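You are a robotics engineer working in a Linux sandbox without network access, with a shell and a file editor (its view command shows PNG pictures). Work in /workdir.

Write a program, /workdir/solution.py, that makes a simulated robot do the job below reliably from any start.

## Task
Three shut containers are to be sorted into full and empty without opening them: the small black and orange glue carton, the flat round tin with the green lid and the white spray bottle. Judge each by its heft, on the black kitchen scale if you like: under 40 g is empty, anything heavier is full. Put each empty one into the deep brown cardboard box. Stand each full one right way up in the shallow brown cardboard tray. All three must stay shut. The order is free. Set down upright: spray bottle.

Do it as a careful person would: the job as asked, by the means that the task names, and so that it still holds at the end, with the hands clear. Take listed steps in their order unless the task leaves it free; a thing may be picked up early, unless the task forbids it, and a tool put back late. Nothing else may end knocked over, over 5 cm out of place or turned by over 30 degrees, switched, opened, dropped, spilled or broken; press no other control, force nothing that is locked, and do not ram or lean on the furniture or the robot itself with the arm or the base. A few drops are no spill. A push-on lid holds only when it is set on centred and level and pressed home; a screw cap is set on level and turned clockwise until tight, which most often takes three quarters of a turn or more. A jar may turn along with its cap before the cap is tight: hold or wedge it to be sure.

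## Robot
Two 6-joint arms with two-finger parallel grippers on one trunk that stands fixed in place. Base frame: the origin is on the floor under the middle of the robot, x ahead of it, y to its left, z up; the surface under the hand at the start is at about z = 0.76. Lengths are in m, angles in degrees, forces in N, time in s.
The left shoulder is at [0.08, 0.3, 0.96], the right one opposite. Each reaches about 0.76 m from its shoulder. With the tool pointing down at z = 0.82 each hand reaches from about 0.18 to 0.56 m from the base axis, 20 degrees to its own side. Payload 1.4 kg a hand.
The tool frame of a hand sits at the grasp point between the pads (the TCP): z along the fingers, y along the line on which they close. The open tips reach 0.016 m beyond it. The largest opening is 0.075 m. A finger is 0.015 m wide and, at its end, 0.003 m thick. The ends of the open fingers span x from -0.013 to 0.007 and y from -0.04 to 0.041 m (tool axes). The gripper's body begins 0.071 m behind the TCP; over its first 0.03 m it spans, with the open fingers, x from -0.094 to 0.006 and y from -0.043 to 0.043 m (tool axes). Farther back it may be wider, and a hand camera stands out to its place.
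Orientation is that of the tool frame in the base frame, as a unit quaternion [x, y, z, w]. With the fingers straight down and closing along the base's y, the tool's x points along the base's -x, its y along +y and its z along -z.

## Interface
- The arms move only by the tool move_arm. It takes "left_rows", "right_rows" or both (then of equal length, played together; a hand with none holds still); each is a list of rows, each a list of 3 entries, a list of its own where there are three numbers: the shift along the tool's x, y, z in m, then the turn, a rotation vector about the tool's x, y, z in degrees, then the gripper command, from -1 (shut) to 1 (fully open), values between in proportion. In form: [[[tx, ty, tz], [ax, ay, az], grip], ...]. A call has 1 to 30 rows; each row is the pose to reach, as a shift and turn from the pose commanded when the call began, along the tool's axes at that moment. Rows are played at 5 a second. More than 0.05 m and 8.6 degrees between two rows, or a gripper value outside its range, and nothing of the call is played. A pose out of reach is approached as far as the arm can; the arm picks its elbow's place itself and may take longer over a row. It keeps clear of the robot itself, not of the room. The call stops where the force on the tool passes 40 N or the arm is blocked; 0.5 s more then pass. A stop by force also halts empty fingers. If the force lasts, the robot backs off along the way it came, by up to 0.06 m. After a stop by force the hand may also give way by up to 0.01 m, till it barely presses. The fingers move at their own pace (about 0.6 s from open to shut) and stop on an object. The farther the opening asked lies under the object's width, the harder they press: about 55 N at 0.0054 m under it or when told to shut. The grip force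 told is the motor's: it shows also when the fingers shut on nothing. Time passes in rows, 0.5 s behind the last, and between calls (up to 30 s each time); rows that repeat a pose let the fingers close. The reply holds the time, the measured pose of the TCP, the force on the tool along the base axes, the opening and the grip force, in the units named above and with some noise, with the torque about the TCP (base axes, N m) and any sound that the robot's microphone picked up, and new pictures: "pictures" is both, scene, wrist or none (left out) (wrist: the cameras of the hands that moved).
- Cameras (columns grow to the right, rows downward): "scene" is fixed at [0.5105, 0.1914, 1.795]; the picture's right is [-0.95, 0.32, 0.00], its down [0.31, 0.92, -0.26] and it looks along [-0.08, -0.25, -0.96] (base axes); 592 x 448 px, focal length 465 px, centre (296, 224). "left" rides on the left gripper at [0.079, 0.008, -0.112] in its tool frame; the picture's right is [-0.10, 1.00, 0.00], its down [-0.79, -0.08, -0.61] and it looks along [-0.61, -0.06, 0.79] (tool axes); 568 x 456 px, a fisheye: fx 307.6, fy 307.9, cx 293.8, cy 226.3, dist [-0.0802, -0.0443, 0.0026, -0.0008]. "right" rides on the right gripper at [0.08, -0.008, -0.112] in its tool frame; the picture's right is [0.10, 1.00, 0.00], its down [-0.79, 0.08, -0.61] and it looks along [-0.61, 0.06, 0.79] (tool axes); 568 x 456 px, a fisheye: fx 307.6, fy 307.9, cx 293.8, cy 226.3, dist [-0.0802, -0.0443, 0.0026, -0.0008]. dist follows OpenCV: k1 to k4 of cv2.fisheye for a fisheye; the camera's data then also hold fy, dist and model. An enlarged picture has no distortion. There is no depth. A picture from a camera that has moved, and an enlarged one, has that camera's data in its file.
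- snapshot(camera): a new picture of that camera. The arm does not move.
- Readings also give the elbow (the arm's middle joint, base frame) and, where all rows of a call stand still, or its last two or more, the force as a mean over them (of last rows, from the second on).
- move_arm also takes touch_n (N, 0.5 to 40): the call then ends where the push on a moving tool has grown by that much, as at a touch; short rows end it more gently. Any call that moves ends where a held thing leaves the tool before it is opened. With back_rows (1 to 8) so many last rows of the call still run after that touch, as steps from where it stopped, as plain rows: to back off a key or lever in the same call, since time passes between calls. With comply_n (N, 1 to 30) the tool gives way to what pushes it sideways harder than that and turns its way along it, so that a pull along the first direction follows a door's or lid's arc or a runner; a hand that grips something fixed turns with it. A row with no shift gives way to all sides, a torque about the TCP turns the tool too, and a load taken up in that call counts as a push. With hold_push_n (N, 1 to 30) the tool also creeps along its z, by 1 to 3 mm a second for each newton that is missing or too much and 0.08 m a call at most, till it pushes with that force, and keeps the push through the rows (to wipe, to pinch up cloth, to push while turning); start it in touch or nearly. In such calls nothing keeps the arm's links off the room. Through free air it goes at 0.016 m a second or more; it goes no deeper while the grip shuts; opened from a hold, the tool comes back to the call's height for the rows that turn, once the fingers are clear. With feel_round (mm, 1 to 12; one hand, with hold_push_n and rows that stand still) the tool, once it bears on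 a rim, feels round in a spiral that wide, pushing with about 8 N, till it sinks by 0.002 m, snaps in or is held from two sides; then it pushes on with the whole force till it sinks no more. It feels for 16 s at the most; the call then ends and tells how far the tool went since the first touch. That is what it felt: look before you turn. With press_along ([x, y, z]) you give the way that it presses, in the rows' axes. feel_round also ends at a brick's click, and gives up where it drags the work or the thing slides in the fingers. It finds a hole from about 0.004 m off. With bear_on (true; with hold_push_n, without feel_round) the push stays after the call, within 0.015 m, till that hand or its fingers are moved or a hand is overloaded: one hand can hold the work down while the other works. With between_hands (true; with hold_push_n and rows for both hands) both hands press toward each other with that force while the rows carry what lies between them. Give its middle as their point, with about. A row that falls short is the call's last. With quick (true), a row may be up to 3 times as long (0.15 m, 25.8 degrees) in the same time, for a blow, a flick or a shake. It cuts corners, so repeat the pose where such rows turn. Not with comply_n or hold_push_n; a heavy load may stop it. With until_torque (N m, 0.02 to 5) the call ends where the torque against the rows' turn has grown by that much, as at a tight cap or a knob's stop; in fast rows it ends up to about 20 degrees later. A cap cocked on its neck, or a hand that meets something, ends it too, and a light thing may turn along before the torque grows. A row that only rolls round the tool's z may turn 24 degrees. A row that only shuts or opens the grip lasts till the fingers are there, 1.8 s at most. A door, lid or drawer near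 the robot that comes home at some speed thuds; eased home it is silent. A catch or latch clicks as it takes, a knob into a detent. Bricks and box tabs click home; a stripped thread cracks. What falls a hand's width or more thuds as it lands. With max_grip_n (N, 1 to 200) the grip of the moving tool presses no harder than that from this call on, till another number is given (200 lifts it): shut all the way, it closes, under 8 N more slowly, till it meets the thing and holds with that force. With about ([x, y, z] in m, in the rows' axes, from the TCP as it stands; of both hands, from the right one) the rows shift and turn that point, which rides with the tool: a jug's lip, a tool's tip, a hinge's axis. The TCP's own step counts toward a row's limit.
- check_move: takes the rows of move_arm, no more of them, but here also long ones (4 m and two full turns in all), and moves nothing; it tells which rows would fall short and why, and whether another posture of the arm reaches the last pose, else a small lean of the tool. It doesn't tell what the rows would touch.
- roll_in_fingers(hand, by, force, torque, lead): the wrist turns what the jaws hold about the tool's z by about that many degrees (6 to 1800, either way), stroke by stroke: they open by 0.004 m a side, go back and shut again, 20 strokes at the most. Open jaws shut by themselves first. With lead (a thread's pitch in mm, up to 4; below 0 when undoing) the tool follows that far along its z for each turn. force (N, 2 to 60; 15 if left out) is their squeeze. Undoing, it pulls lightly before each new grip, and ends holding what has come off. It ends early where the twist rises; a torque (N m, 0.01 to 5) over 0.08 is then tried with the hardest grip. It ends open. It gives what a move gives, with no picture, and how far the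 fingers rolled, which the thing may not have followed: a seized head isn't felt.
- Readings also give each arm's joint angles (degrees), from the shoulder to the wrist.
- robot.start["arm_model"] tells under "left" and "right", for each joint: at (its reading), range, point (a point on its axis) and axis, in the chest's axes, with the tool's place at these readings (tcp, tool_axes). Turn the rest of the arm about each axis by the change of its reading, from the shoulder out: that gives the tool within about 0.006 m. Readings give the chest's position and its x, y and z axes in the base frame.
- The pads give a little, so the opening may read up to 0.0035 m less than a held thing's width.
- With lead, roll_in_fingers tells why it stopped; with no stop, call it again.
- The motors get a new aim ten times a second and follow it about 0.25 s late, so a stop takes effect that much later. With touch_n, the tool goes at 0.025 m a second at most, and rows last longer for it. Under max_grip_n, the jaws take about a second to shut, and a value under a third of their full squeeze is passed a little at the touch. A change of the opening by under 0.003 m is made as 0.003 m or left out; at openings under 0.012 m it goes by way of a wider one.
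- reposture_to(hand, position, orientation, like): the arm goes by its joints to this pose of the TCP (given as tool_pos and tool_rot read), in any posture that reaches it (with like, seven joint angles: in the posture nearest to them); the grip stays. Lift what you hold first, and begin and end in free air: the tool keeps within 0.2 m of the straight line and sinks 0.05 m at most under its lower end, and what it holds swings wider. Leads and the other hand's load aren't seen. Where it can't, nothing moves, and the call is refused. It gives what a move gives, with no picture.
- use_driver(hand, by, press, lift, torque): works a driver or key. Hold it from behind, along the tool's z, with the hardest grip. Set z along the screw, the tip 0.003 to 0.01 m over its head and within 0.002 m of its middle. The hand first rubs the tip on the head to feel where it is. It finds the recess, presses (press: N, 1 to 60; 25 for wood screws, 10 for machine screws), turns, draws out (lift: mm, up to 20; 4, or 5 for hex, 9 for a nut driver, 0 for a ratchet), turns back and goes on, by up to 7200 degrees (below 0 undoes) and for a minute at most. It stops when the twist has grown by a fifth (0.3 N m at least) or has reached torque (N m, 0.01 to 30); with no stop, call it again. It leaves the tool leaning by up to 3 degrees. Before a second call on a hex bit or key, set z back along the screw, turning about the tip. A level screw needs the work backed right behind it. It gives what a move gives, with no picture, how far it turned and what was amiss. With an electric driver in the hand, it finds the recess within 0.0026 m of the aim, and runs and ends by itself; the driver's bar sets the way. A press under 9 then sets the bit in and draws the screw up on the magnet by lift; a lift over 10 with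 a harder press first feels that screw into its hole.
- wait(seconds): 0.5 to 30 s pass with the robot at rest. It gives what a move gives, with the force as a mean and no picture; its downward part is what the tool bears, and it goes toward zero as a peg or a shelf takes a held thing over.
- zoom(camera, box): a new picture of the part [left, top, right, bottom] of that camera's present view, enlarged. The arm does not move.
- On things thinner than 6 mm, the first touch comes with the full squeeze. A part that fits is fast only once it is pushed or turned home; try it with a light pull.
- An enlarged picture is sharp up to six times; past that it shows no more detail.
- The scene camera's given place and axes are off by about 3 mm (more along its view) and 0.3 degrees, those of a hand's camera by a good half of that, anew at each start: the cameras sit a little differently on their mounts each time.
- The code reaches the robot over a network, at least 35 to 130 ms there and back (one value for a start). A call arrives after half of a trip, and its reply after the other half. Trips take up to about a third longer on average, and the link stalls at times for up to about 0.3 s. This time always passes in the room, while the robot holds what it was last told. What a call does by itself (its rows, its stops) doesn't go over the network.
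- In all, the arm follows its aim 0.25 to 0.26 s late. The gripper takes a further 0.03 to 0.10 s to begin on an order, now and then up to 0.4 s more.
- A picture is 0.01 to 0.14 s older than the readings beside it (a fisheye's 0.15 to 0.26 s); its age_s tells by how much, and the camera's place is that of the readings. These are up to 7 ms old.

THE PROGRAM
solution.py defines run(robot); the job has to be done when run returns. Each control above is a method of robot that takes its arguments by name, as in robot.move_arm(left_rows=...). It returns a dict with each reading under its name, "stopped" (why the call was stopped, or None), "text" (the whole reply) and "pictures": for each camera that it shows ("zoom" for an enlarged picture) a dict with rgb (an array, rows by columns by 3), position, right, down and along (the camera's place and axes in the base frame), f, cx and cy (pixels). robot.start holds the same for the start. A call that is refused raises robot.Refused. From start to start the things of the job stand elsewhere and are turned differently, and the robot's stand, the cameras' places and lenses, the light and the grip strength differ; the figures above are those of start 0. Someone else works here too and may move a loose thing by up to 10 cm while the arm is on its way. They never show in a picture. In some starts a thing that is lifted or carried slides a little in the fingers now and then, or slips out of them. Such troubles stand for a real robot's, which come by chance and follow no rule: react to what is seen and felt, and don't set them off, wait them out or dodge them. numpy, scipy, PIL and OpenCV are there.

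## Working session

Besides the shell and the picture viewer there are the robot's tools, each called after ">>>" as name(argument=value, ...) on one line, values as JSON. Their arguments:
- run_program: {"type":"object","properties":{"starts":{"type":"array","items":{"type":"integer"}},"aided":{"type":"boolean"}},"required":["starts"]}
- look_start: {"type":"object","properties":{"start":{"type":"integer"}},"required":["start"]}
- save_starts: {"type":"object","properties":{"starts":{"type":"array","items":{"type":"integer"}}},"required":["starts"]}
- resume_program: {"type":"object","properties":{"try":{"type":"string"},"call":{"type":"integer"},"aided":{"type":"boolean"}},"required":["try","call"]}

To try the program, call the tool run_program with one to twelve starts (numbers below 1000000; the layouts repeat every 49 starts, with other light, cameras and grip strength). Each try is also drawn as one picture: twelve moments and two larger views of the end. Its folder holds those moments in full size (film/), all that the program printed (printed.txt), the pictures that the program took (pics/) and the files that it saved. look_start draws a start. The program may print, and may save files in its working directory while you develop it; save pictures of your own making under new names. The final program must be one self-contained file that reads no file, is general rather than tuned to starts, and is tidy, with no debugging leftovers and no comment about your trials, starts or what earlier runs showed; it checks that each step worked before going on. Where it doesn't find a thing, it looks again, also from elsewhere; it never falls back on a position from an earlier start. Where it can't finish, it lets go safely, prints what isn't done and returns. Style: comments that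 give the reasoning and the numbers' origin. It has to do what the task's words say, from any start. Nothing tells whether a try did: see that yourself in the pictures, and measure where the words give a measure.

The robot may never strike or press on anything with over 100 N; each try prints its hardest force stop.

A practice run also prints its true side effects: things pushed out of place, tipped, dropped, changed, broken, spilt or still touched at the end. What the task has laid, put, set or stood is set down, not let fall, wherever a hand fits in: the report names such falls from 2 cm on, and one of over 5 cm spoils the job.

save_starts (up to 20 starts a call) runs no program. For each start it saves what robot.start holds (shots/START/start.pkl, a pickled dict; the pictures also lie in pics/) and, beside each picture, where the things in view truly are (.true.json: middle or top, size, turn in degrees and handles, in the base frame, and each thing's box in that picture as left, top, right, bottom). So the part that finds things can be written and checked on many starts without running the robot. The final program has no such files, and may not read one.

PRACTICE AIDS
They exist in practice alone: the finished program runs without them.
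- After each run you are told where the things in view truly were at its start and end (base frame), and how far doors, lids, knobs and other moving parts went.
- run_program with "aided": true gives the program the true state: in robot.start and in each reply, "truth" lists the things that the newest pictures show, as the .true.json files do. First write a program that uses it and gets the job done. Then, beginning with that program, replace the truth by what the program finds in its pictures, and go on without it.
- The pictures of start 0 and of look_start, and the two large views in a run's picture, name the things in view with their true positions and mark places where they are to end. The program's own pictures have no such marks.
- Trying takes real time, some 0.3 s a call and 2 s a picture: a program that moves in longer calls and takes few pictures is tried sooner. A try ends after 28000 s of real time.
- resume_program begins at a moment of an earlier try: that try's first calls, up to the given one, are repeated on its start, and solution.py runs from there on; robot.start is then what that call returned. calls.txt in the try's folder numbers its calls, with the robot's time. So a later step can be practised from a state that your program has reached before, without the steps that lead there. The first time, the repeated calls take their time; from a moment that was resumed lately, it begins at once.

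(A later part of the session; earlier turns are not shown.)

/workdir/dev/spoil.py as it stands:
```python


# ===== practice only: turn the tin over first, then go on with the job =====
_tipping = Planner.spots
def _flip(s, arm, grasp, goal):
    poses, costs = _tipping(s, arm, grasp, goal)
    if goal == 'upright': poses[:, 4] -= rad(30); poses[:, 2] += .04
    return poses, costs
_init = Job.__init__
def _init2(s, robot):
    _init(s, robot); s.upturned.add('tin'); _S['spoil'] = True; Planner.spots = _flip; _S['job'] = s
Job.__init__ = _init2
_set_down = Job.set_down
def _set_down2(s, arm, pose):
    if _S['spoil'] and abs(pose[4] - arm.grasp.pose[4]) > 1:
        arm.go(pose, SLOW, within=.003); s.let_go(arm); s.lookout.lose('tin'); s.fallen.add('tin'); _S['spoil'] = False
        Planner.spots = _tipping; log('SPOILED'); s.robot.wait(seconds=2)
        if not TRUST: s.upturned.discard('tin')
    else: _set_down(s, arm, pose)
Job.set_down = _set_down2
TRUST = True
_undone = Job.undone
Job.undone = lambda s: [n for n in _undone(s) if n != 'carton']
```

```bash
cd /workdir && for d in runs/0{26,27,28,29,30,31,32}_*; do n=$(grep -c "shut gap 6" $d/log.txt 2>/dev/null); s=$(grep -c "tin has slipped" $d/log.txt 2>/dev/null); b=$(grep -c "bottle has slipped" $d/log.txt 2>/dev/null); [ "$s$b" != "00" ] && echo "$d tin $s/$n bottle $b"; done; cat runs/0{28,29,30,31,32}_*/log.txt | grep -c "shut gap 6"; grep -v creep runs/032_start7/log.txt | sed -n '/^\[23[69]/,/^\[247/p' | cut -c1-200; grep -h "slid\|left the tool" runs/0{28,29,30,31,32}_*/log.txt | cut -c18-200 | sed 's/row [0-9]*/row N/' | sort | uniq -c | head
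```

```text
runs/027_start0 tin / bottle 
runs/027_start3 tin / bottle 
runs/028_start47 tin 0/3 bottle 1
runs/029_start13 tin 1/2 bottle 0
runs/029_start18 tin 1/4 bottle 0
runs/029_start21 tin 1/4 bottle 0
runs/029_start6 tin 0/2 bottle 1
runs/030_start13 tin 1/4 bottle 1
runs/030_start33 tin 2/5 bottle 0
runs/030_start6 tin 3/6 bottle 0
runs/031_start41 tin 1/3 bottle 0
runs/032_start7 tin 7/12 bottle 1
176
[236 432.0 c 62] look right tin dpose [ 5.6 -4.9 -0.8 -0.4 -0.4] dthing [-0.  -0.1] tray:0.34/0.50 carton:0.88/0.53 bottle:0.65/0.40 tin:0.86/1.00 tin[484.5  70.1 760. ]@0 err[1.5 5.1 0. ]@0
[237 435.8 c 62]    go right [479.6  65.8 840.5  41.1  25. ] miss [-1.2  0.5 -3.9 -0.1 -0.5] load 0.0 heft 0.6 gap 75.0
[238 438.2 c 62]    go right [479.6  65.8 810.5  41.1  25. ] miss [ 0.2  1.   0.7 -0.2  0. ] load 0.0 heft 0.1 gap 75.0
[239 438.2 c 65] look right tin dpose [-0.7 -0.3  0.5  0.  -0.1] dthing [ 0.2 -1.3] tray:0.23/0.40 carton:0.94/0.63 bottle:0.47/0.25 tin:0.95/1.00 tin[484.7  68.8 760. ]@0 err[1.7 3.8 0. ]@0
[240 442.1 c 65]    go right [479.8  64.5 810.5  41.1  25. ] miss [ 0.5  1.2 -0.2 -0.   0.1] load 0.0 heft 0.0 gap 75.0
[241 444.4 c 65]    go right [479.8  64.5 780.5  41.1  25. ] miss [-0.6  1.9  1.1 -0.2  0.3] load 0.0 heft -0.4 gap 75.0
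[242 446.4 c 65]    shut gap 65.6 [479.4  66.3 781.   40.9  25.3]
[243 448.3 c 65]    go right [479.4  66.3 793.   40.9  25.3] miss [-1.1  0.1 -3.5 -0.2 -0.8] load 0.0 heft 1.3 gap 65.6
[243 448.3 c 65] DELIVER scale [ 476.7 -415.8  799.   -18.9   25.3] height 94 care 1 bottle
[244 450.6 c 65] STOPPED stopped in row 6 (right hand): the held thing left the tool; the commanded pose is now the measured one
[245 451.3 c 65] PRINT Trying again: the tin has slipped out.
[245 451.3 c 65] LOSE tin
[246 453.9 c 65] PRINT Trying again: the right arm can't reach along its way.
[250 460.8 c 65]    sightings scene tin [(2.0, [486.0, 70.0])]
[250 460.8 c 65] survey box:0.93/1.00 tray:0.95/0.88 scale:0.88/0.73 carton:0.95/1.00 bottle:0.82/1.00 tin:1.00/1.00
[250 460.8 c 65]       tin[486.4  70.3 760. ]@0 err[3.4 5.3 0. ]@0
[250 460.8 c 65] TAKE right tin [480.3  68.  780.5  21.   25. ] gap 0.075 cost 0.8 care 1 bottle skew 21
[253 469.3 c 68] look right tin dpose [ 2.6 -0.6  0.1 -0.1 -0.7] dthing [ 0.1 -0.7] tray:0.72/0.70 carton:0.96/0.32 bottle:0.56/0.73 tin:0.96/1.00 tin[486.6  69.6 760. ]@0 err[1.6 4.6 0. ]@0
[254 472.7 c 68]    go right [480.5  67.2 840.5  21.   25. ] miss [-0.6 -1.3 -6.8  0.  -0.6] load 0.0 heft 0.6 gap 75.0
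[255 475.1 c 68]    go right [480.5  67.2 810.5  21.   25. ] miss [ 0.1 -0.1  0.7  0.  -0.1] load 0.0 heft 0.2 gap 75.0
[256 475.1 c 70] look right tin dpose [ 0.4 -0.1 -0.3  0.1  0.1] dthing [ 0. -0.] tray:0.54/0.58 carton:0.95/0.50 bottle:0.51/0.57 tin:0.98/1.00 tin[486.6  69.5 760. ]@0 err[1.6 4.5 0. ]@0
[257 478.6 c 70]    go right [480.5  67.2 810.5  21.   25. ] miss [-0.2 -0.7  0.5 -0.3 -0.1] load 0.0 heft 0.2 gap 75.0
[258 480.7 c 70]    go right [480.5  67.2 780.5  21.   25. ] miss [ 0.  -0.3  0.7  0.1 -0.3] load 0.0 heft 0.7 gap 75.0
[259 482.7 c 70]    shut gap 66.0 [480.7  66.3 779.8  21.2  24.7]
[260 484.6 c 70]    go right [480.7  66.3 791.8  21.2  24.7] miss [-3.5 -4.2 -6.6 -0.2 -1.1] load 0.0 heft 1.1 gap 66.0
[260 484.6 c 70] DELIVER scale [ 476.9 -413.4  797.8  -39.    24.7] height 94 care 1 bottle
[261 486.7 c 70] STOPPED stopped in row 7 (right hand): the held thing left the tool; the commanded pose is now the measured one
[262 487.4 c 70] PRINT Trying again: the tin has slipped out.
[262 487.4 c 70] LOSE tin
[263 489.4 c 70] PRINT Trying again: the right arm can't reach along its way.
[266 496.4 c 70]    sightings scene tin []
[266 496.4 c 70] survey box:0.92/1.00 tray:0.95/0.88 scale:0.89/0.73 carton:0.94/1.00 bottle:0.84/1.00
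[266 496.4 c 70] LOOKAROUND ['tin']
[269 504.2 c 72] look left None dpose [-0.7 -0.1 -1.3 -0.3  0.1] dthing None box:0.43/0.75 tray:0.73/0.47 scale:0.99/0.52 carton:0.65/1.00 
[269 504.2 c 72]    sightings left tin [(2.0, [482.0, 70.0])]
[272 514.1 c 72] TAKE right tin [478.4  64.  780.5  61.2  25. ] gap 0.075 cost 0.8 care 1 bottle skew 61
[275 522.1 c 74] look right tin dpose [-2.2  0.7  0.2  0.1  0.2] dthing [-2.6  0.8] tray:0.65/0.39 carton:0.92/0.76 tin:0.97/1.00 tin[479.   70.4 760. ]@0 err[2.  4.4 0. ]@0
[276 525.2 c 74]    go right [475.9  64.7 840.5  61.2  25. ] miss [ 0.2 -1.2  2.2 -0.3  0. ] load 0.0 heft 0.1 gap 75.0
[277 527.3 c 74]    go right [475.9  64.7 810.5  61.2  25. ] miss [-0.5  0.2  0.3  0.   0. ] load 0.0 heft -0.2 gap 75.0
[278 527.3 c 75] look right tin dpose [-0.1  0.2  0.4 -0.1 -0. ] dthing [0.1 0.2] tray:0.62/0.14 carton:0.96/0.82 tin:0.95/1.00 tin[479.1  70.7 760. ]@0 err[2.1 4.7 0. ]@0
[279 530.1 c 75]    go right [476.   64.9 810.5  61.2  25. ] miss [ 0.  -0.8  0.3  0.1 -0.1] load 0.0 heft 0.3 gap 75.0
[280 532.3 c 75]    go right [476.   64.9 780.5  61.2  25. ] miss [-0.1  1.1  1.2  0.   0.2] load 0.0 heft -0.2 gap 75.0
[281 534.2 c 75]    shut gap 65.8 [475.4  65.2 778.   61.   25.1]
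[282 536.2 c 75]    go right [475.4  65.2 790.   61.   25.1] miss [-2.1 -2.1 -6.5  0.1 -0.7] load 0.0 heft 0.6 gap 65.8
[282 536.2 c 75] DELIVER scale [ 475.4 -417.8  796.     1.2   25.1] height 94 care 1 bottle
[283 538.9 c 75] STOPPED stopped in row 6 (right hand): the held thing left the tool; the commanded pose is now the measured one
[284 539.7 c 75] PRINT Trying again: the tin has slipped out.
[284 539.7 c 75] LOSE tin
[286 543.5 c 75]    go right [471.6  58.2 935.8  60.9  23.7] miss [-2.5 -1.1 -1.3  0.1 -0.2] load 0.0 heft 0.4 gap 74.6
[289 550.1 c 76]    sightings scene tin []
[289 550.1 c 76] survey box:0.92/1.00 tray:0.93/0.88 scale:0.88/0.73 carton:0.95/1.00 bottle:0.81/1.00
[289 550.1 c 76] LOOKAROUND ['tin']
[292 558.0 c 77] look left None dpose [ 0.1  0.1 -0.2 -0.  -0. ] dthing None box:0.50/0.73 tray:0.77/0.50 scale:1.00/0.52 carton:0.70/1.00 
[292 558.0 c 78]    sightings left tin [(1.19, [654.0, -215.0])]
[295 568.1 c 78] TAKE right tin [ 647.6 -220.2  779.9   38.1   38. ] gap 0.075 cost 1.3 care 1 bottle skew 38
[298 575.9 c 80] LOSE tin
[298 575.9 c 80] PRINT Trying again: the tin isn't where it was.
[302 585.9 c 80]    sightings scene tin []
[302 585.9 c 80] survey box:0.93/1.00 tray:0.95/0.88 scale:0.89/0.73 carton:0.93/1.00 bottle:0.81/1.00
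[302 585.9 c 80] LOOKAROUND ['tin']
[304 591.1 c 81] look right None dpose [-1.4  0.7  6.8  0.  -0.1] dthing None box:0.93/0.35 tray:0.73/0.21 scale:0.72/0.27 
[304 591.1 c 82]    sightings right tin [(1.36, [482.0, 75.0])]
[306 598.0 c 82] TAKE right tin [480.9  68.6 780.5  81.6  25. ] gap 0.075 cost 1.1 care 1 bottle skew 82
[309 606.1 c 84] look right tin dpose [-0.8 -2.9 -6.8  0.1 -0.2] dthing [-0.4 -6.4] tray:0.55/0.52 carton:0.90/0.88 bottle:0.67/0.15 tin:0.97/1.00 tin[481.4  68.6 760. ]@0 err[2.4 4.6 0. ]@0
[310 610.1 c 84]    go right [480.5  62.2 840.5  81.6  25. ] miss [ 0.2  0.1 -1.4  0.  -0.3] load 0.0 heft 0.6 gap 74.6
[311 612.5 c 84]    go right [480.5  62.2 810.5  81.6  25. ] miss [-0.3  1.1 -0.1  0.1  0.1] load 0.0 heft -0.2 gap 74.6
[312 612.5 c 86] look right tin dpose [ 0.8  0.1  1.1 -0.1  0. ] dthing [ 2.3 -1. ] tray:0.72/0.27 carton:0.86/0.90 tin:1.00/1.00 tin[483.8  67.7 760. ]@0 err[4.8 3.7 0. ]@0
[313 615.3 c 86]    go right [482.8  61.2 810.5  81.6  25. ] miss [-0.4 -0.3  1.  -0.1 -0. ] load 0.0 heft -0.1 gap 74.6
[314 617.4 c 86]    go right [482.8  61.2 780.5  81.6  25. ] miss [-0.8 -0.4 -1.1 -0.1 -0. ] load 0.0 heft -0.2 gap 74.6
[315 619.4 c 86]    shut gap 65.6 [481.7  61.3 779.5  81.9  25.1]
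[316 621.4 c 86]    go right [481.7  61.3 791.5  81.9  25.1] miss [-1.5 -1.4 -4.3 -0.  -0.5] load 0.0 heft 0.9 gap 65.6
[316 621.4 c 86] DELIVER scale [ 475.9 -420.1  797.5   21.6   25.1] height 94 care 1 bottle
[319 628.9 c 86] survey box:0.93/1.00 tray:0.96/0.88 scale:0.94/0.69 carton:0.94/1.00 bottle:0.80/1.00 tin:0.00/0.00
[319 628.9 c 86]       tin[ 478.4 -417.3  869. ]@-60 err[ 0.4  1.7 -3. ]@-0
[320 628.9 c 88] look right scale dpose [1.9 0.6 2.5 0.3 1.1] dthing [-0.8 -1. ] box:0.86/0.67 tray:0.59/0.82 scale:0.99/0.55 bottle:0.77/0.44 tin:0.28/0.72 scale[ 481.2 -418.6  760. ]@-0 err[1.2 1.4 
[320 628.9 c 88] SETDOWN [ 475.  -421.   797.5   21.5   25.1] at [ 474.1 -419.1  891.    21.7   25.1]
[321 632.7 c 88]    go right [ 475.  -421.   891.    21.5   25.1] miss [0.6 0.1 0.2 0.1 0.1] load 0.0 heft -0.2 gap 65.6
[322 636.2 c 88]    go right [ 475.  -421.   809.5   21.5   25.1] miss [-2.9  1.6 -1.8  0.1 -0.2] load 0.0 heft 0.2 gap 65.6
[323 638.1 c 88]    go right [ 475.  -421.   792.5   21.5   25.1] miss [0.4 0.4 3.7 0.  0.2] load 0.0 heft -0.2 gap 65.6
[323 638.1 c 88] LOWERED -1.3
[326 643.0 c 88]    go right [ 475.5 -420.5  857.    21.5   25.4] miss [-1.3 -0.3 -2.5 -0.  -0.5] load 0.0 heft 0.8 gap 74.6
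[327 643.0 c 91] look right tin dpose [-0.1 -0.7 -1.3  0.1  0.1] dthing [-0.  -0.7] box:0.92/0.47 tray:0.87/0.54 scale:0.94/0.73 bottle:0.70/0.34 tin:1.00/1.00 tin[ 481.5 -419.3  778. ]@-60 err[1.5 1.
[329 648.9 c 92] look right scale dpose [-2.7  0.4 -0.4 -0.3 -0.3] dthing [-0.6  0.2] box:0.80/0.54 scale:0.83/0.84 tin:0.88/1.00 scale[ 480.6 -418.4  760. ]@-1 err[0.6 1.6 0. ]@-1
[331 648.9 c 92] read 57
[332 648.9 c 94] look right tin dpose [-0.6 -0.2 -0.1 -0.   0. ] dthing [1.8 0.3] box:0.91/0.55 scale:0.85/0.84 tin:0.92/1.00 tin[ 483.3 -419.   778. ]@-60 err[3.3 2.  0. ]@-0
[332 648.9 c 94] PRINT The tin weighs 57 g.
[336 656.8 c 94]    sightings scene tin [(2.0, [482.0, -414.0])]
[336 656.8 c 94] survey box:0.93/1.00 tray:0.95/0.88 scale:0.75/0.74 carton:0.95/1.00 bottle:0.84/1.00 tin:1.00/1.00
[336 656.8 c 94]       scale[ 480.6 -418.4  760. ]@-1 err[0.6 1.6 0. ]@-1
[336 656.8 c 94]       tin[ 481.6 -414.   778. ]@0 err[1.6 7.  0. ]@0
[336 656.8 c 96] TAKE right tin [ 475.3 -412.3  798.5  -15.1   25. ] gap 0.075 cost 0.4 care 1 bottle skew -15
[338 664.1 c 98] look right tin dpose [ 2.1 -1.3  2.5 -0.4 -0.3] dthing [-1.1 -3.4] box:0.92/0.22 scale:0.89/0.63 tin:1.00/1.00 tin[ 480.5 -417.5  778. ]@0 err[0.5 3.5 0. ]@0
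[339 667.3 c 98]    go right [ 474.2 -415.8  858.5  -15.1   25. ] miss [ 0.3  0.8 -1.  -0.  -0.1] load 0.0 heft 0.1 gap 74.6
[340 669.4 c 98]    go right [ 474.2 -415.8  828.5  -15.1   25. ] miss [-0.1  0.3 -0.6 -0.  -0. ] load 0.0 heft -0.0 gap 74.6
[341 669.4 c100] look right tin dpose [ 0.7  0.7 -0.7  0.   0. ] dthing [-0.5 -1.2] box:0.84/0.19 scale:0.98/0.61 tin:1.00/1.00 tin[ 480.  -418.7  778. ]@0 err[-0.   2.3  0. ]@0
[342 672.6 c100]    go right [ 473.7 -417.   828.5  -15.1   25. ] miss [-2.5 -0.5 -1.3 -0.1 -0.6] load 0.0 heft 0.8 gap 74.6
[343 675.0 c100]    go right [ 473.7 -417.   798.5  -15.1   25. ] miss [-0.1  0.7 -0.3  0.1  0. ] load 0.0 heft -0.1 gap 74.6
[344 676.9 c100]    shut gap 65.8 [ 473.3 -417.4  797.3  -15.3   25. ]
[345 678.9 c100]    go right [ 473.3 -417.4  809.3  -15.3   25. ] miss [-2.6  1.  -3.2  0.  -0.9] load 0.0 heft 1.3 gap 65.8
[345 678.9 c101] DELIVER table [453.7  27.7 779.3  20.   25. ] height 112 care 1 bottle
[346 682.5 c101] STOPPED stopped in row 4 (right hand): the held thing left the tool; the commanded pose is now the measured one
[347 683.3 c101] PRINT Trying again: the tin has slipped out.
[347 683.3 c101] LOSE tin
[349 687.6 c101]    go right [ 470.4 -416.8  920.4  -15.3   24.1] miss [-0.5  0.9 -2.   0.  -0.5] load 0.0 heft 0.7 gap 74.8
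[353 692.3 c102]    sightings scene tin [(2.0, [477.0, -413.0])]
[353 692.3 c102] survey box:0.92/1.00 tray:0.94/0.88 scale:0.75/0.74 carton:0.95/1.00 bottle:0.82/1.00 tin:1.00/1.00
[353 692.3 c102]       tin[ 476.7 -413.3  778. ]@0 err[-3.3  7.7  0. ]@0
[353 692.3 c104] TAKE right tin [ 472.3 -412.1  798.   -15.2   10. ] gap 0.075 cost 0.7 care 1 bottle skew -15
[355 699.6 c105] look right tin dpose [ 0.3 -0.6 -1.4 -0.1  0.1] dthing [-0.8 -3.6] box:0.91/0.28 scale:0.94/0.70 tin:1.00/1.00 tin[ 475.9 -416.8  778. ]@0 err[0.9 3.2 0. ]@0
[356 702.5 c105]    go right [ 471.5 -415.6  858.   -15.2   10. ] miss [-0.8  0.6  0.3 -0.  -0.5] load 0.0 heft -0.9 gap 74.8
[357 704.8 c105]    go right [ 471.5 -415.6  828.   -15.2   10. ] miss [-0.2  0.4 -2.3 -0.  -0.2] load 0.0 heft 0.8 gap 74.8
[358 704.8 c106] look right tin dpose [ 0.5  0.5  0.2  0.  -0.1] dthing [-0.4 -0.3] box:0.75/0.20 scale:0.93/0.68 tin:1.00/1.00 tin[ 475.5 -417.1  778. ]@0 err[0.5 2.9 0. ]@0
[360 709.1 c106]    go right [ 471.1 -416.   828.   -15.2   10. ] miss [ 0.1  1.   0.7  0.1 -0. ] load 0.0 heft 0.2 gap 74.8
[361 711.4 c106]    go right [ 471.1 -416.   798.   -15.2   10. ] miss [ 0.3  0.  -1.1  0.1  0.2] load 0.0 heft 0.7 gap 74.8
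[362 713.4 c106]    shut gap 65.8 [ 470.3 -415.8  795.5  -15.2    9.9]
[363 715.1 c106]    go right [ 470.3 -415.8  807.5  -15.2    9.9] miss [-2.7  1.  -3.9  0.  -0.9] load 0.0 heft 0.9 gap 65.8
[363 715.1 c108] DELIVER table [454.6  -0.  777.5   0.    9.9] height 112 care 1 bottle
[365 722.9 c108] survey box:0.92/0.61 tray:0.95/0.88 scale:0.74/0.74 carton:0.96/0.61 bottle:0.80/1.00 tin:0.00/0.00
[365 722.9 c108]       tin[458.9  -1.2 872.2]@15 err[1.9 5.8 3.2]@0
[365 722.9 c108] SETDOWN [454.6  -0.  777.5   0.    9.9] at [453.5  -1.1 889.7  -0.3   9.2]
[366 724.4 c108]    go right [454.6  -0.  889.7   0.    9.9] miss [ 0.9  0.  -2.7  0.3 -0.1] load 0.0 heft 0.2 gap 65.8
[367 728.4 c108]    go right [454.6  -0.  789.5   0.    9.9] miss [-1.1 -0.7 -0.9 -0.1  0. ] load 0.0 heft 1.2 gap 65.8
[368 730.3 c108]    go right [454.6  -0.  772.5   0.    9.9] miss [-0.6 -0.   7.2  0.   0.1] load 0.0 heft -1.9 gap 65.8
[368 730.3 c108] LOWERED 2.2
[371 735.2 c108]    go right [454.1  -0.2 840.4  -0.1  10. ] miss [-0.5 -0.9 -1.8  0.1 -0.5] load 0.0 heft -0.4 gap 74.8
[372 735.2 c111] look right tin dpose [ 0.9 -0.5 -3.1  0.1 -0. ] dthing [ 1.7 -1. ] box:0.81/0.48 tray:0.74/0.55 carton:0.98/0.89 bottle:0.65/0.16 tin:0.90/1.00 tin[461.8  -1.7 760. ]@15 err[4.8 5.3 0
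[376 746.7 c111] survey box:0.93/1.00 tray:0.95/0.88 scale:0.74/0.74 carton:0.94/1.00 bottle:0.83/1.00 tin:0.66/1.00
[376 746.7 c111]       tin[461.8  -1.7 760. ]@15 err[4.8 5.3 0. ]@0
[376 746.7 c113] TAKE left tin [454.2   2.2 779.3 -26.9  45. ] gap 0.075 cost 1.3 care 1 bottle skew -42
[379 758.4 c115] look left tin dpose [-1.4  0.4 -0.3  0.2 -0.2] dthing [ 0.9 -0.1] box:0.98/0.52 carton:0.85/0.38 tin:1.00/1.00 tin[462.7  -1.8 760. ]@15 err[5.7 5.2 0. ]@0
[380 761.3 c115]    go left [455.1   2.1 839.3 -26.9  45. ] miss [ 0.4 -1.1  0.7 -0.1  0.4] load 0.0 heft -0.4 gap 74.6
[381 763.5 c115]    go left [455.1   2.1 809.3 -26.9  45. ] miss [-0.7  0.5 -0.   0.1  0. ] load 0.0 heft -0.1 gap 74.6
[382 763.5 c116] look left tin dpose [-0.1 -0.4 -0.7 -0.   0.2] dthing [0.  0.7] box:1.00/0.39 carton:0.95/0.67 tin:0.94/1.00 tin[462.7  -1.1 760. ]@15 err[5.7 5.9 0. ]@0
[383 766.5 c116]    go left [455.1   2.8 809.3 -26.9  45. ] miss [-1.7  0.5 -1.1 -0.  -0.4] load 0.0 heft 0.5 gap 74.6
[384 768.7 c116]    go left [455.1   2.8 779.3 -26.9  45. ] miss [-1.8  0.9 -1.1  0.  -0.3] load 0.0 heft 0.2 gap 74.6
[385 770.6 c116]    shut gap 65.8 [453.9   3.9 777.  -27.   44.7]
[386 772.6 c116]    go left [453.9   3.9 789.  -27.   44.7] miss [-2.6  1.8 -4.3  0.1 -1.1] load 0.0 heft 1.1 gap 65.8
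[386 772.6 c117] DELIVER tray [525.  278.2 781.   69.9  44.7] height 52 care 1 bottle
[387 776.2 c117] STOPPED stopped in row 7 (left hand): the held thing left the tool; the commanded pose is now the measured one
[388 776.9 c117] PRINT Trying again: the tin has slipped out.
[388 776.9 c117] LOSE tin
[390 781.0 c117]    go left [458.2  43.8 889.1 -14.3  43. ] miss [-0.8  0.4 -2.1 -0.2 -0.3] load 0.0 heft 0.2 gap 75.0
[395 789.5 c117]    sightings scene tin [(2.0, [457.0, 14.0])]
[395 789.5 c117] survey box:0.93/1.00 tray:0.95/0.88 scale:0.73/0.74 carton:0.94/1.00 bottle:0.83/1.00 tin:1.00/1.00
[395 789.5 c117]       tin[457.1  14.1 760. ]@0 err[ 0.1 21.1  0. ]@0
[395 789.5 c119] TAKE left tin [448.6  14.9 779.3  -5.8  45. ] gap 0.075 cost 1.6 care 1 bottle skew -6
[398 800.5 c121] look left tin dpose [ 0.4 -1.2 -0.1 -0.2 -0.4] dthing [ 3.4 -1.3] box:0.98/0.56 tray:0.56/0.29 carton:0.96/0.60 tin:0.99/1.00 tin[460.4  12.8 760. ]@0 err[5.4 3.8 0. ]@0
[399 804.1 c121]    go left [452.   13.6 839.3  -5.8  45. ] miss [ 0.7  0.4 -0.7  0.2 -0.1] load 0.0 heft 0.2 gap 75.0
[400 806.2 c121]    go left [452.   13.6 809.3  -5.8  45. ] miss [-0.7 -0.3 -0.7 -0.1 -0.1] load 0.0 heft 0.1 gap 75.0
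[401 806.2 c123] look left tin dpose [ 0.3 -0.  -0.4 -0.1 -0.2] dthing [0.1 0.9] box:1.00/0.43 tray:0.80/0.26 carton:1.00/0.76 tin:0.98/1.00 tin[460.6  13.7 760. ]@0 err[5.6 4.7 0. ]@0
[402 809.8 c123]    go left [452.1  14.5 809.3  -5.8  45. ] miss [ 0.2 -0.3 -1.2 -0.   0. ] load 0.0 heft -0.2 gap 75.0
[403 812.1 c123]    go left [452.1  14.5 779.3  -5.8  45. ] miss [-1.8  0.6 -0.5 -0.2  0. ] load 0.0 heft -0.3 gap 75.0
[404 814.3 c123]    shut gap 64.9 [451.   16.  778.   -5.8  45. ]
[405 816.2 c123]    go left [451.   16.  790.   -5.8  45. ] miss [-3.2  2.2 -4.4 -0.1 -1. ] load 0.0 heft 1.1 gap 64.9
[405 816.2 c123] DELIVER tray [526.2 278.2 782.   76.1  45. ] height 52 care 1 bottle
[407 822.9 c124] survey box:0.93/1.00 tray:0.93/0.59 scale:0.76/0.74 carton:0.96/1.00 bottle:0.84/0.91 tin:0.00/0.00
[407 822.9 c124]       tin[526.9 286.4 814.2]@82 err[0.9 7.4 1.2]@0
[408 822.9 c125] look left tray dpose [ 2.7  0.8  0.8  0.5 -0. ] dthing [1.  5.1] tray:0.89/0.69 bottle:0.79/0.22 tin:0.82/0.67 tray[521.1 362.2 760. ]@97 err[1.1 9.2 0. ]@1
[408 822.9 c125] SETDOWN [526.7 283.3 782.   75.8  45. ] at [527.3 277.7 833.   76.6  44.7]
[410 827.2 c125]    go left [526.7 283.3 833.   75.8  45. ] miss [ 1.2 -1.4  2.2 -0.4 -0.2] load 0.0 heft 0.6 gap 64.9
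[411 829.9 c125]    go left [526.7 283.3 794.   75.8  45. ] miss [-1.  -0.8 -3.   0.1 -0.3] load 0.0 heft 0.6 gap 64.9
[412 831.9 c125]    go left [526.7 283.3 777.   75.8  45. ] miss [-0.7  0.4  5.6 -0.1  0.2] load 0.0 heft -0.6 gap 64.9
[412 831.9 c125] LOWERED 0.6
[415 836.8 c125]    go left [526.5 283.3 843.   75.6  45.3] miss [-1.8  0.1 -2.7  0.   0. ] load 0.0 heft 0.1 gap 74.8
[416 836.8 c127] look left tin dpose [ 0.2  0.1 -0.1  0.1 -0. ] dthing [0.7 1.6] tray:0.81/0.80 bottle:0.87/0.29 tin:0.97/1.00 tin[529.3 294.7 764. ]@81 err[4.3 9.7 0. ]@0
[421 850.5 c127]    sightings scene tin [(1.98, [527.0, 289.0])]
[421 850.5 c127] survey box:0.92/1.00 tray:0.89/0.87 scale:0.76/0.74 carton:0.94/1.00 bottle:0.84/1.00 tin:0.94/1.00
[421 850.5 c127]       tray[521.1 362.2 760. ]@97 err[1.1 9.2 0. ]@1
[421 850.5 c127]       tin[527.3 289.3 764. ]@0 err[2.3 4.3 0. ]@0
[421 850.5 c127] PRINT All three are sorted.
[421 850.5 c127] END
      4 PRINT Trying again: the right arm was stopped in row N (right hand): the held thing left the tool; the commanded pose is now the measured one.
      3 STOPPED stopped (left hand): the held thing left the tool; the commanded pose is now the measured one
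      1 STOPPED stopped (right hand): the held thing left the tool; the commanded pose is now the measured one
      5 STOPPED stopped in row N (left hand): the held thing left the tool; the commanded pose is now the measured one
     14 STOPPED stopped in row N (right hand): the held thing left the tool; the commanded pose is now the measured one
```

```bash
cd /workdir; wc -l src/*.py; cat dev/build.sh; cat src/50_job.py
```

```text
   57 src/00_head.py
  231 src/10_shapes.py
  260 src/20_vision.py
   55 src/25_display.py
  311 src/30_arm.py
  409 src/40_plan.py
  144 src/45_lookout.py
  312 src/50_job.py
 1779 total
cd /workdir; cat src/[0-9]*.py > dev/sol.py
if [ "$1" = dbg ]; then cat dev/sol.py dev/debug.py > solution.py; fi
if [ "$1" = final ]; then cp dev/sol.py solution.py; fi
python3 -m py_compile dev/sol.py
if [ "$1" = spoil ]; then cat dev/sol.py dev/debug.py dev/spoil.py > solution.py; fi
# ---------------------------------------------------------------------------------------------
# The job
# ---------------------------------------------------------------------------------------------

# Metres a row (at 5 rows a second). The soft arm swings wide of a fast path by centimetres.
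FAST, CARRYING, SLOW = 0.04, 0.02, 0.008
SURELY_HEAVY = 2.5                 # N: well over both 40 g and what the joints' friction can feign
PAYLOAD = 13.7                     # N, from the robot's description
MOST_STEPS = 30


class Job:
    def __init__(self, robot):
        self.robot, self.ready = robot, False
        self.arms = [Arm(robot, name) for name in SIDES]
        self.things = {}
        self.planner = Planner(self.things)
        self.lookout = Lookout(robot, self.arms, self.planner)
        self.goals = {}                # "box" or "tray" for each container that has been judged
        # Only the bottle is large enough to be felt, so only it is first taken towards the tray.
        self.too_light_to_feel = {"carton", "tin"}
        self.weighed_as_it_lies = set()
        self.fallen = set()            # wherever these have landed, they have yet to be set down
        self.upturned = set()

    # -- What is to be done ---------------------------------------------------------------------

    def stands_in(self, name):
        fixture = name in self.things and self.planner.under(self.things[name].place)
        return fixture.name if fixture else None

    def undone(self):
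        return [name for name in CONTAINERS
                if name in self.fallen or name not in self.goals or self.stands_in(name) != self.next_goal(name)]

    def next_goal(self, name):
        if name in self.upturned:
            return "upright"
        return self.goals.get(name, "scale" if name in self.too_light_to_feel else "tray")

    def nearest_arm(self, place):
        return min(self.arms, key=lambda arm: norm(place - arm_base(arm.side)))

    # -- Moving the empty hand ------------------------------------------------------------------

    def travel(self, arm, path):
        """Follow a route, the slower the nearer it comes to anything."""
        room = self.planner.clearance(arm, path, arm.gap)
        arm.follow(path, np.clip(0.5 * minimum_filter1d(room, 9), 0.012, FAST))

    def let_go(self, arm):
        """Open the fingers and back off."""
        if arm.grasp:
            grasp, name, arm.grasp = arm.grasp, arm.grasp.held.name, None
            self.things[name] = self.planner.settled(grasp.thing_at(arm.pose()))
            self.weighed_as_it_lies.discard(name)
            if grasp.slipped:
                self.fallen.add(name)
                self.lookout.lose(name)
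            arm.open(grasp.release)
            arm.way_out = grasp.backed_off(arm.pose())
        if arm.way_out is not None:
            way_out, arm.way_out = arm.way_out, None
            arm.go(way_out, SLOW)

    def withdraw(self, arm):
        """Park out of the scene camera's way."""
        self.let_go(arm)
        if norm(arm.joints - PARKED) > rad(5):
            self.planner.care, self.planner.berths = 0.2, MARGINS[0][1]
            path = self.planner.route(arm, PARKED)
            if path is None:
                arm.go(raised(arm.pose(), 0.03), SLOW)
                raise Trouble(f"the {arm.name} arm finds no way out")
            self.travel(arm, path)
            arm.grip = 1.0
            arm.anchor(PARKED)
        if arm.gap < WIDE_OPEN - 0.002:
            arm.open(WIDE_OPEN)

    def visit(self, arm, place, distance, headings=(0, 20, -20, 45, -45)):
        """Bring the hand's camera to where it sees this place; False if there is no way."""
        self.planner.care, self.planner.berths = MARGINS[0]
        path = self.planner.vantage(arm, np.array(place), distance, headings)
        if path is not None:
            self.travel(arm, path)
        return path is not None

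    def get_ready(self):
        """Clear the scene camera's view, find the things, and let each arm learn its errors."""
        for arm in self.arms:
            # Up first, since the hands may start just over a box and nothing has been seen yet.
            arm.anchor(arm.joints)
            if arm.tcp[2] < TABLE + 0.2:
                arm.go(arm.pose() + [-0.03, 0, 0.07, 0, 0], CARRYING)
            arm.follow(np.linspace(arm.joints, PARKED, 20), FAST)
            arm.anchor(PARKED)
        self.lookout.survey()
        for arm in self.arms:
            # Far first, where much is in view; then nearer and turned, to tell the errors apart.
            for place, distance, headings in (((0.48, 0.15 * arm.side), 0.36, (0, 20, -20)),
                                              ((0.48, 0.3 * arm.side), 0.3, (30, 45, -30, 0)),
                                              ((0.52, 0.05 * arm.side), 0.3, (-30, -45, 30, 0))):
                if self.visit(arm, (*place, TABLE), distance, headings):
                    self.lookout.look(arm)
            self.withdraw(arm)
        self.ready = True

    def look_around(self):
        """Search with the hands' cameras for what the scene camera doesn't show."""
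        likely = [thing for thing in self.planner.missed[::-1] if thing.name not in self.things]
        likely += [self.things[name] for name in ("box",) if name in self.things]      # it hides the most
        places = [thing.place for thing in likely]
        places += [np.array([x, y, TABLE]) for x in (0.5, 0.65, 0.35) for y in (-0.5, -0.25, 0, 0.25, 0.45)]
        for k, place in enumerate(places):
            missing, arm = [name for name in SHAPES if name not in self.things], self.nearest_arm(place)
            if missing and all(norm(place - earlier) > 0.05 for earlier in places[:k]):
                self.withdraw(next(other for other in self.arms if other is not arm))
                if self.visit(arm, place, 0.34):
                    self.lookout.search(arm.name, self.lookout.look(arm), missing)
        for arm in self.arms:
            self.withdraw(arm)

    def weigh(self, name):
        """Judge what lies on the scale; from other sides too if glare or a shadow spoils the display."""
        self.weighed_as_it_lies.add(name)       # if this fails, it is set down anew before the next try
        display = self.things["scale"].world([DISPLAY_X + 0.02, 0, 0.018])
        arm = self.nearest_arm(display)
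        for distance, headings in ((0.25, (0, 15, -15)), (0.23, (35, 50, 25)), (0.23, (-35, -50, -25)), (0.32, (0, 20))):
            if self.visit(arm, display, distance, headings):
                grams = self.lookout.read_scale(arm)
                self.lookout.look(arm, name)
                if grams and self.stands_in(name) == "scale":
                    self.goals[name] = "box" if grams < EMPTY_BELOW else "tray"
                    print(f"The {name} weighs {grams} g.")
                    return
        self.lookout.lose(name)
        raise Trouble(f"the scale shows no weight for the {name}")

    # -- Taking and setting down ----------------------------------------------------------------

    def take(self, arm, grasp):
        name, planned = grasp.taken.name, grasp.taken
        self.planner.tried.append((name, grasp.pose))
        self.travel(arm, grasp.route)
        if grasp.gap < WIDE_OPEN:
            arm.open(grasp.gap)
        # Look from the end of the route and once more half way in, just short of the thing.
        for share in (0.5, 0):
            self.lookout.look(arm, name)
            grasp.follow(self.things[name])
            if norm(grasp.taken.place - planned.place) > 0.02:
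                raise Trouble(f"the {name} has been moved")
            arm.way_out = grasp.pose + grasp.back
            arm.go(grasp.pose + (share + 0.5) * grasp.back, SLOW, within=0.003, tries=2 - 2 * bool(share))
            miss = arm.go(grasp.pose + share * grasp.back, SLOW, within=0.003, tries=2 - bool(share))
        if norm(miss) > 0.008:
            raise Trouble(f"the hand can't get round the {name}")
        arm.shut(GRIP_FORCE[name])
        # The pads give by up to 3.5 mm, and a thing that sits askew keeps them a little wider.
        if abs(arm.gap - grasp.width) > 0.007:
            arm.open(grasp.gap)
            raise Trouble(f"the fingers haven't closed on the {name}")
        grasp.closed_at(arm.pose())
        arm.grasp, arm.way_out = grasp, None

    def lift(self, arm):
        """Take up the weight by degrees, so that the arm neither sags nor drags the thing, and heft it."""
        start, name = arm.grasp.pose, arm.grasp.held.name
        miss = arm.go(raised(start, 0.012), SLOW)
        while miss[2] < -0.007:
            if arm.load > PAYLOAD:
                arm.relax()
                self.let_go(arm)
                raise Trouble(f"the {name} doesn't come up")
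            arm.bear(arm.load + 1)
            arm.creep(arm.joints_for(raised(start, 0.008)))
            miss = arm.pose()[:3] - raised(start, 0.012)[:3]
        weight = arm.heft()
        arm.bear(weight if weight > SURELY_HEAVY else 0.0)
        if weight <= SURELY_HEAVY:
            self.too_light_to_feel.add(name)
        elif name not in self.goals:
            self.goals[name] = "tray"
            print(f"The {name} weighs about {weight / 0.00981:.0f} g.")

    def plan_delivery(self, arm, goals):
        """(goal, pose, way) for the first of these (goal, test of the spot) that can be reached."""
        here, grasp = arm.pose(), arm.grasp
        for goal, then in [*goals, ("table", None)]:
            for self.planner.care, self.planner.berths in MARGINS:
                if goal in self.things or goal not in FIXTURES:
                    delivery = self.planner.delivery(arm, grasp, here, goal, then)
                    if delivery:
                        return goal, *delivery[1:]
        # With no other place for it, it goes back the way it came.
        return "table", grasp.pose, arm.way_to(here, np.r_[grasp.pose[:2], here[2], grasp.pose[3:]])

    def bring(self, arm, goals):
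        """Carry the held thing to over its place, making sure that this is still as it was."""
        name = arm.grasp.held.name
        for _ in range(4):
            goal, pose, way = self.plan_delivery(arm, goals)
            if arm.load:        # what is tall and heavy topples from a small fall
                way = self.planner.lowered(arm, arm.grasp, way)
            arm.follow(arm.joints_for(np.vstack([arm.way_to(arm.pose(), way[0])[1:], way[1:]])), CARRYING)
            before = dict(self.things)
            self.lookout.survey()
            if goal in self.things and name != "bottle":      # the bottle fills the hand camera's view
                self.lookout.look(arm, goal)
            moved = [other for other, thing in before.items() if other != name and (
                other not in self.things or norm(self.things[other].place - thing.place) > 0.008)]
            if not moved:
                return carried_along(pose, before[goal], self.things[goal]) if goal in FIXTURES else pose
        raise Trouble("the things keep moving")

    def lower(self, arm, pose):
        """Let the held thing down until it stands, and return by how much that is too high."""
        if not arm.load:
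            # Aim a little under the surface: the soft arm then rests the thing on it with about 1 N.
            return arm.go(raised(pose, -0.005), 0.005)[2] - 0.005
        # A heavy thing is felt to stand once 1.5 N of its weight have left the hand.
        weight, top = arm.heft(), arm.pose()[2] - pose[2]
        for height in np.arange(top - 0.005, -0.045, -0.005):
            arm.creep(arm.joints_for(raised(pose, height)), learning=0)
            if arm.heft() < weight - 1.5:
                break
        return arm.pose()[2] - pose[2]

    def set_down(self, arm, pose):
        name = arm.grasp.held.name
        arm.go(np.r_[pose[:2], arm.pose()[2], pose[3:]], SLOW, within=0.003, tries=2)
        arm.go(raised(pose, 0.02 if arm.load else 0.012), SLOW, within=0.004, tries=1)
        if self.lower(arm, pose) > 0.018:
            arm.go(raised(pose, 0.06), SLOW)
            raise Trouble(f"the {name} has met something on its way down")
        arm.relax()
        tipped = arm.grasp.pose[4] - pose[4] > TIP_OVER / 2
        self.let_go(arm)
        # It counts as set down only once it has been seen standing where it was put.
        self.fallen.add(name)
        if tipped:
            self.upturned.discard(name)
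            self.lookout.lose(name)
        else:
            self.lookout.look(arm, name)
            self.fallen.discard(name)

    def move_next(self):
        """Move one container on: what lies on the scale first, the bottle that could tip last."""
        on_scale = [name for name in CONTAINERS if self.stands_in(name) == "scale"]
        names = sorted(self.undone(), key=lambda name: name not in on_scale)
        for (self.planner.care, self.planner.berths), name in itertools.product(MARGINS, names):
            goal = self.next_goal(name)
            occupied = goal == "scale" and any(other != name for other in on_scale)
            if name in self.things and (goal in self.things or goal not in FIXTURES) and not occupied:
                plan = self.planner.plan(self.arms, self.things[name], goal)
                if plan:
                    arm, grasp, first_goal, then = plan
                    self.take(arm, grasp)
                    self.lift(arm)
                    goals = [(first_goal, then)] if self.next_goal(name) == goal else [(self.next_goal(name), None)]
                    self.set_down(arm, self.bring(arm, goals))
                    return True
        return False

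    def step(self):
        """One step from a fresh look. False when nothing more is to be done, or can be."""
        if not self.ready:
            self.get_ready()
        for arm in self.arms:
            if arm.holds():
                self.set_down(arm, self.bring(arm, [(self.next_goal(arm.grasp.held.name), None)]))
            self.let_go(arm)
        for name in CONTAINERS:
            if self.stands_in(name) == "scale" and name not in {*self.goals, *self.weighed_as_it_lies}:
                self.weigh(name)
        for arm in self.arms:
            self.withdraw(arm)
        self.lookout.survey()
        if len(self.things) < len(SHAPES):
            self.look_around()
        return self.move_next()

    def give_up(self, arm):
        """Put back what the hand still holds, and get it clear."""
        if arm.holds():
            self.set_down(arm, self.bring(arm, []))
        self.withdraw(arm)

    def attempt(self, action, *arguments):
        """What the action returns, or True (there is more to do) if it runs into trouble."""
        try:
            return action(*arguments)
        except (Trouble, self.robot.Refused) as trouble:
            print(f"Trying again: {trouble}.")
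            return True

    def work(self):
        for _ in range(MOST_STEPS):
            if not self.attempt(self.step):
                break
        for arm in self.arms:
            for _ in range(3):
                if not self.attempt(self.give_up, arm):
                    break
        undone = self.undone()
        print(f"Not done: the {', the '.join(undone)}." if undone else "All three are sorted.")


def run(robot):
    Job(robot).work()
```

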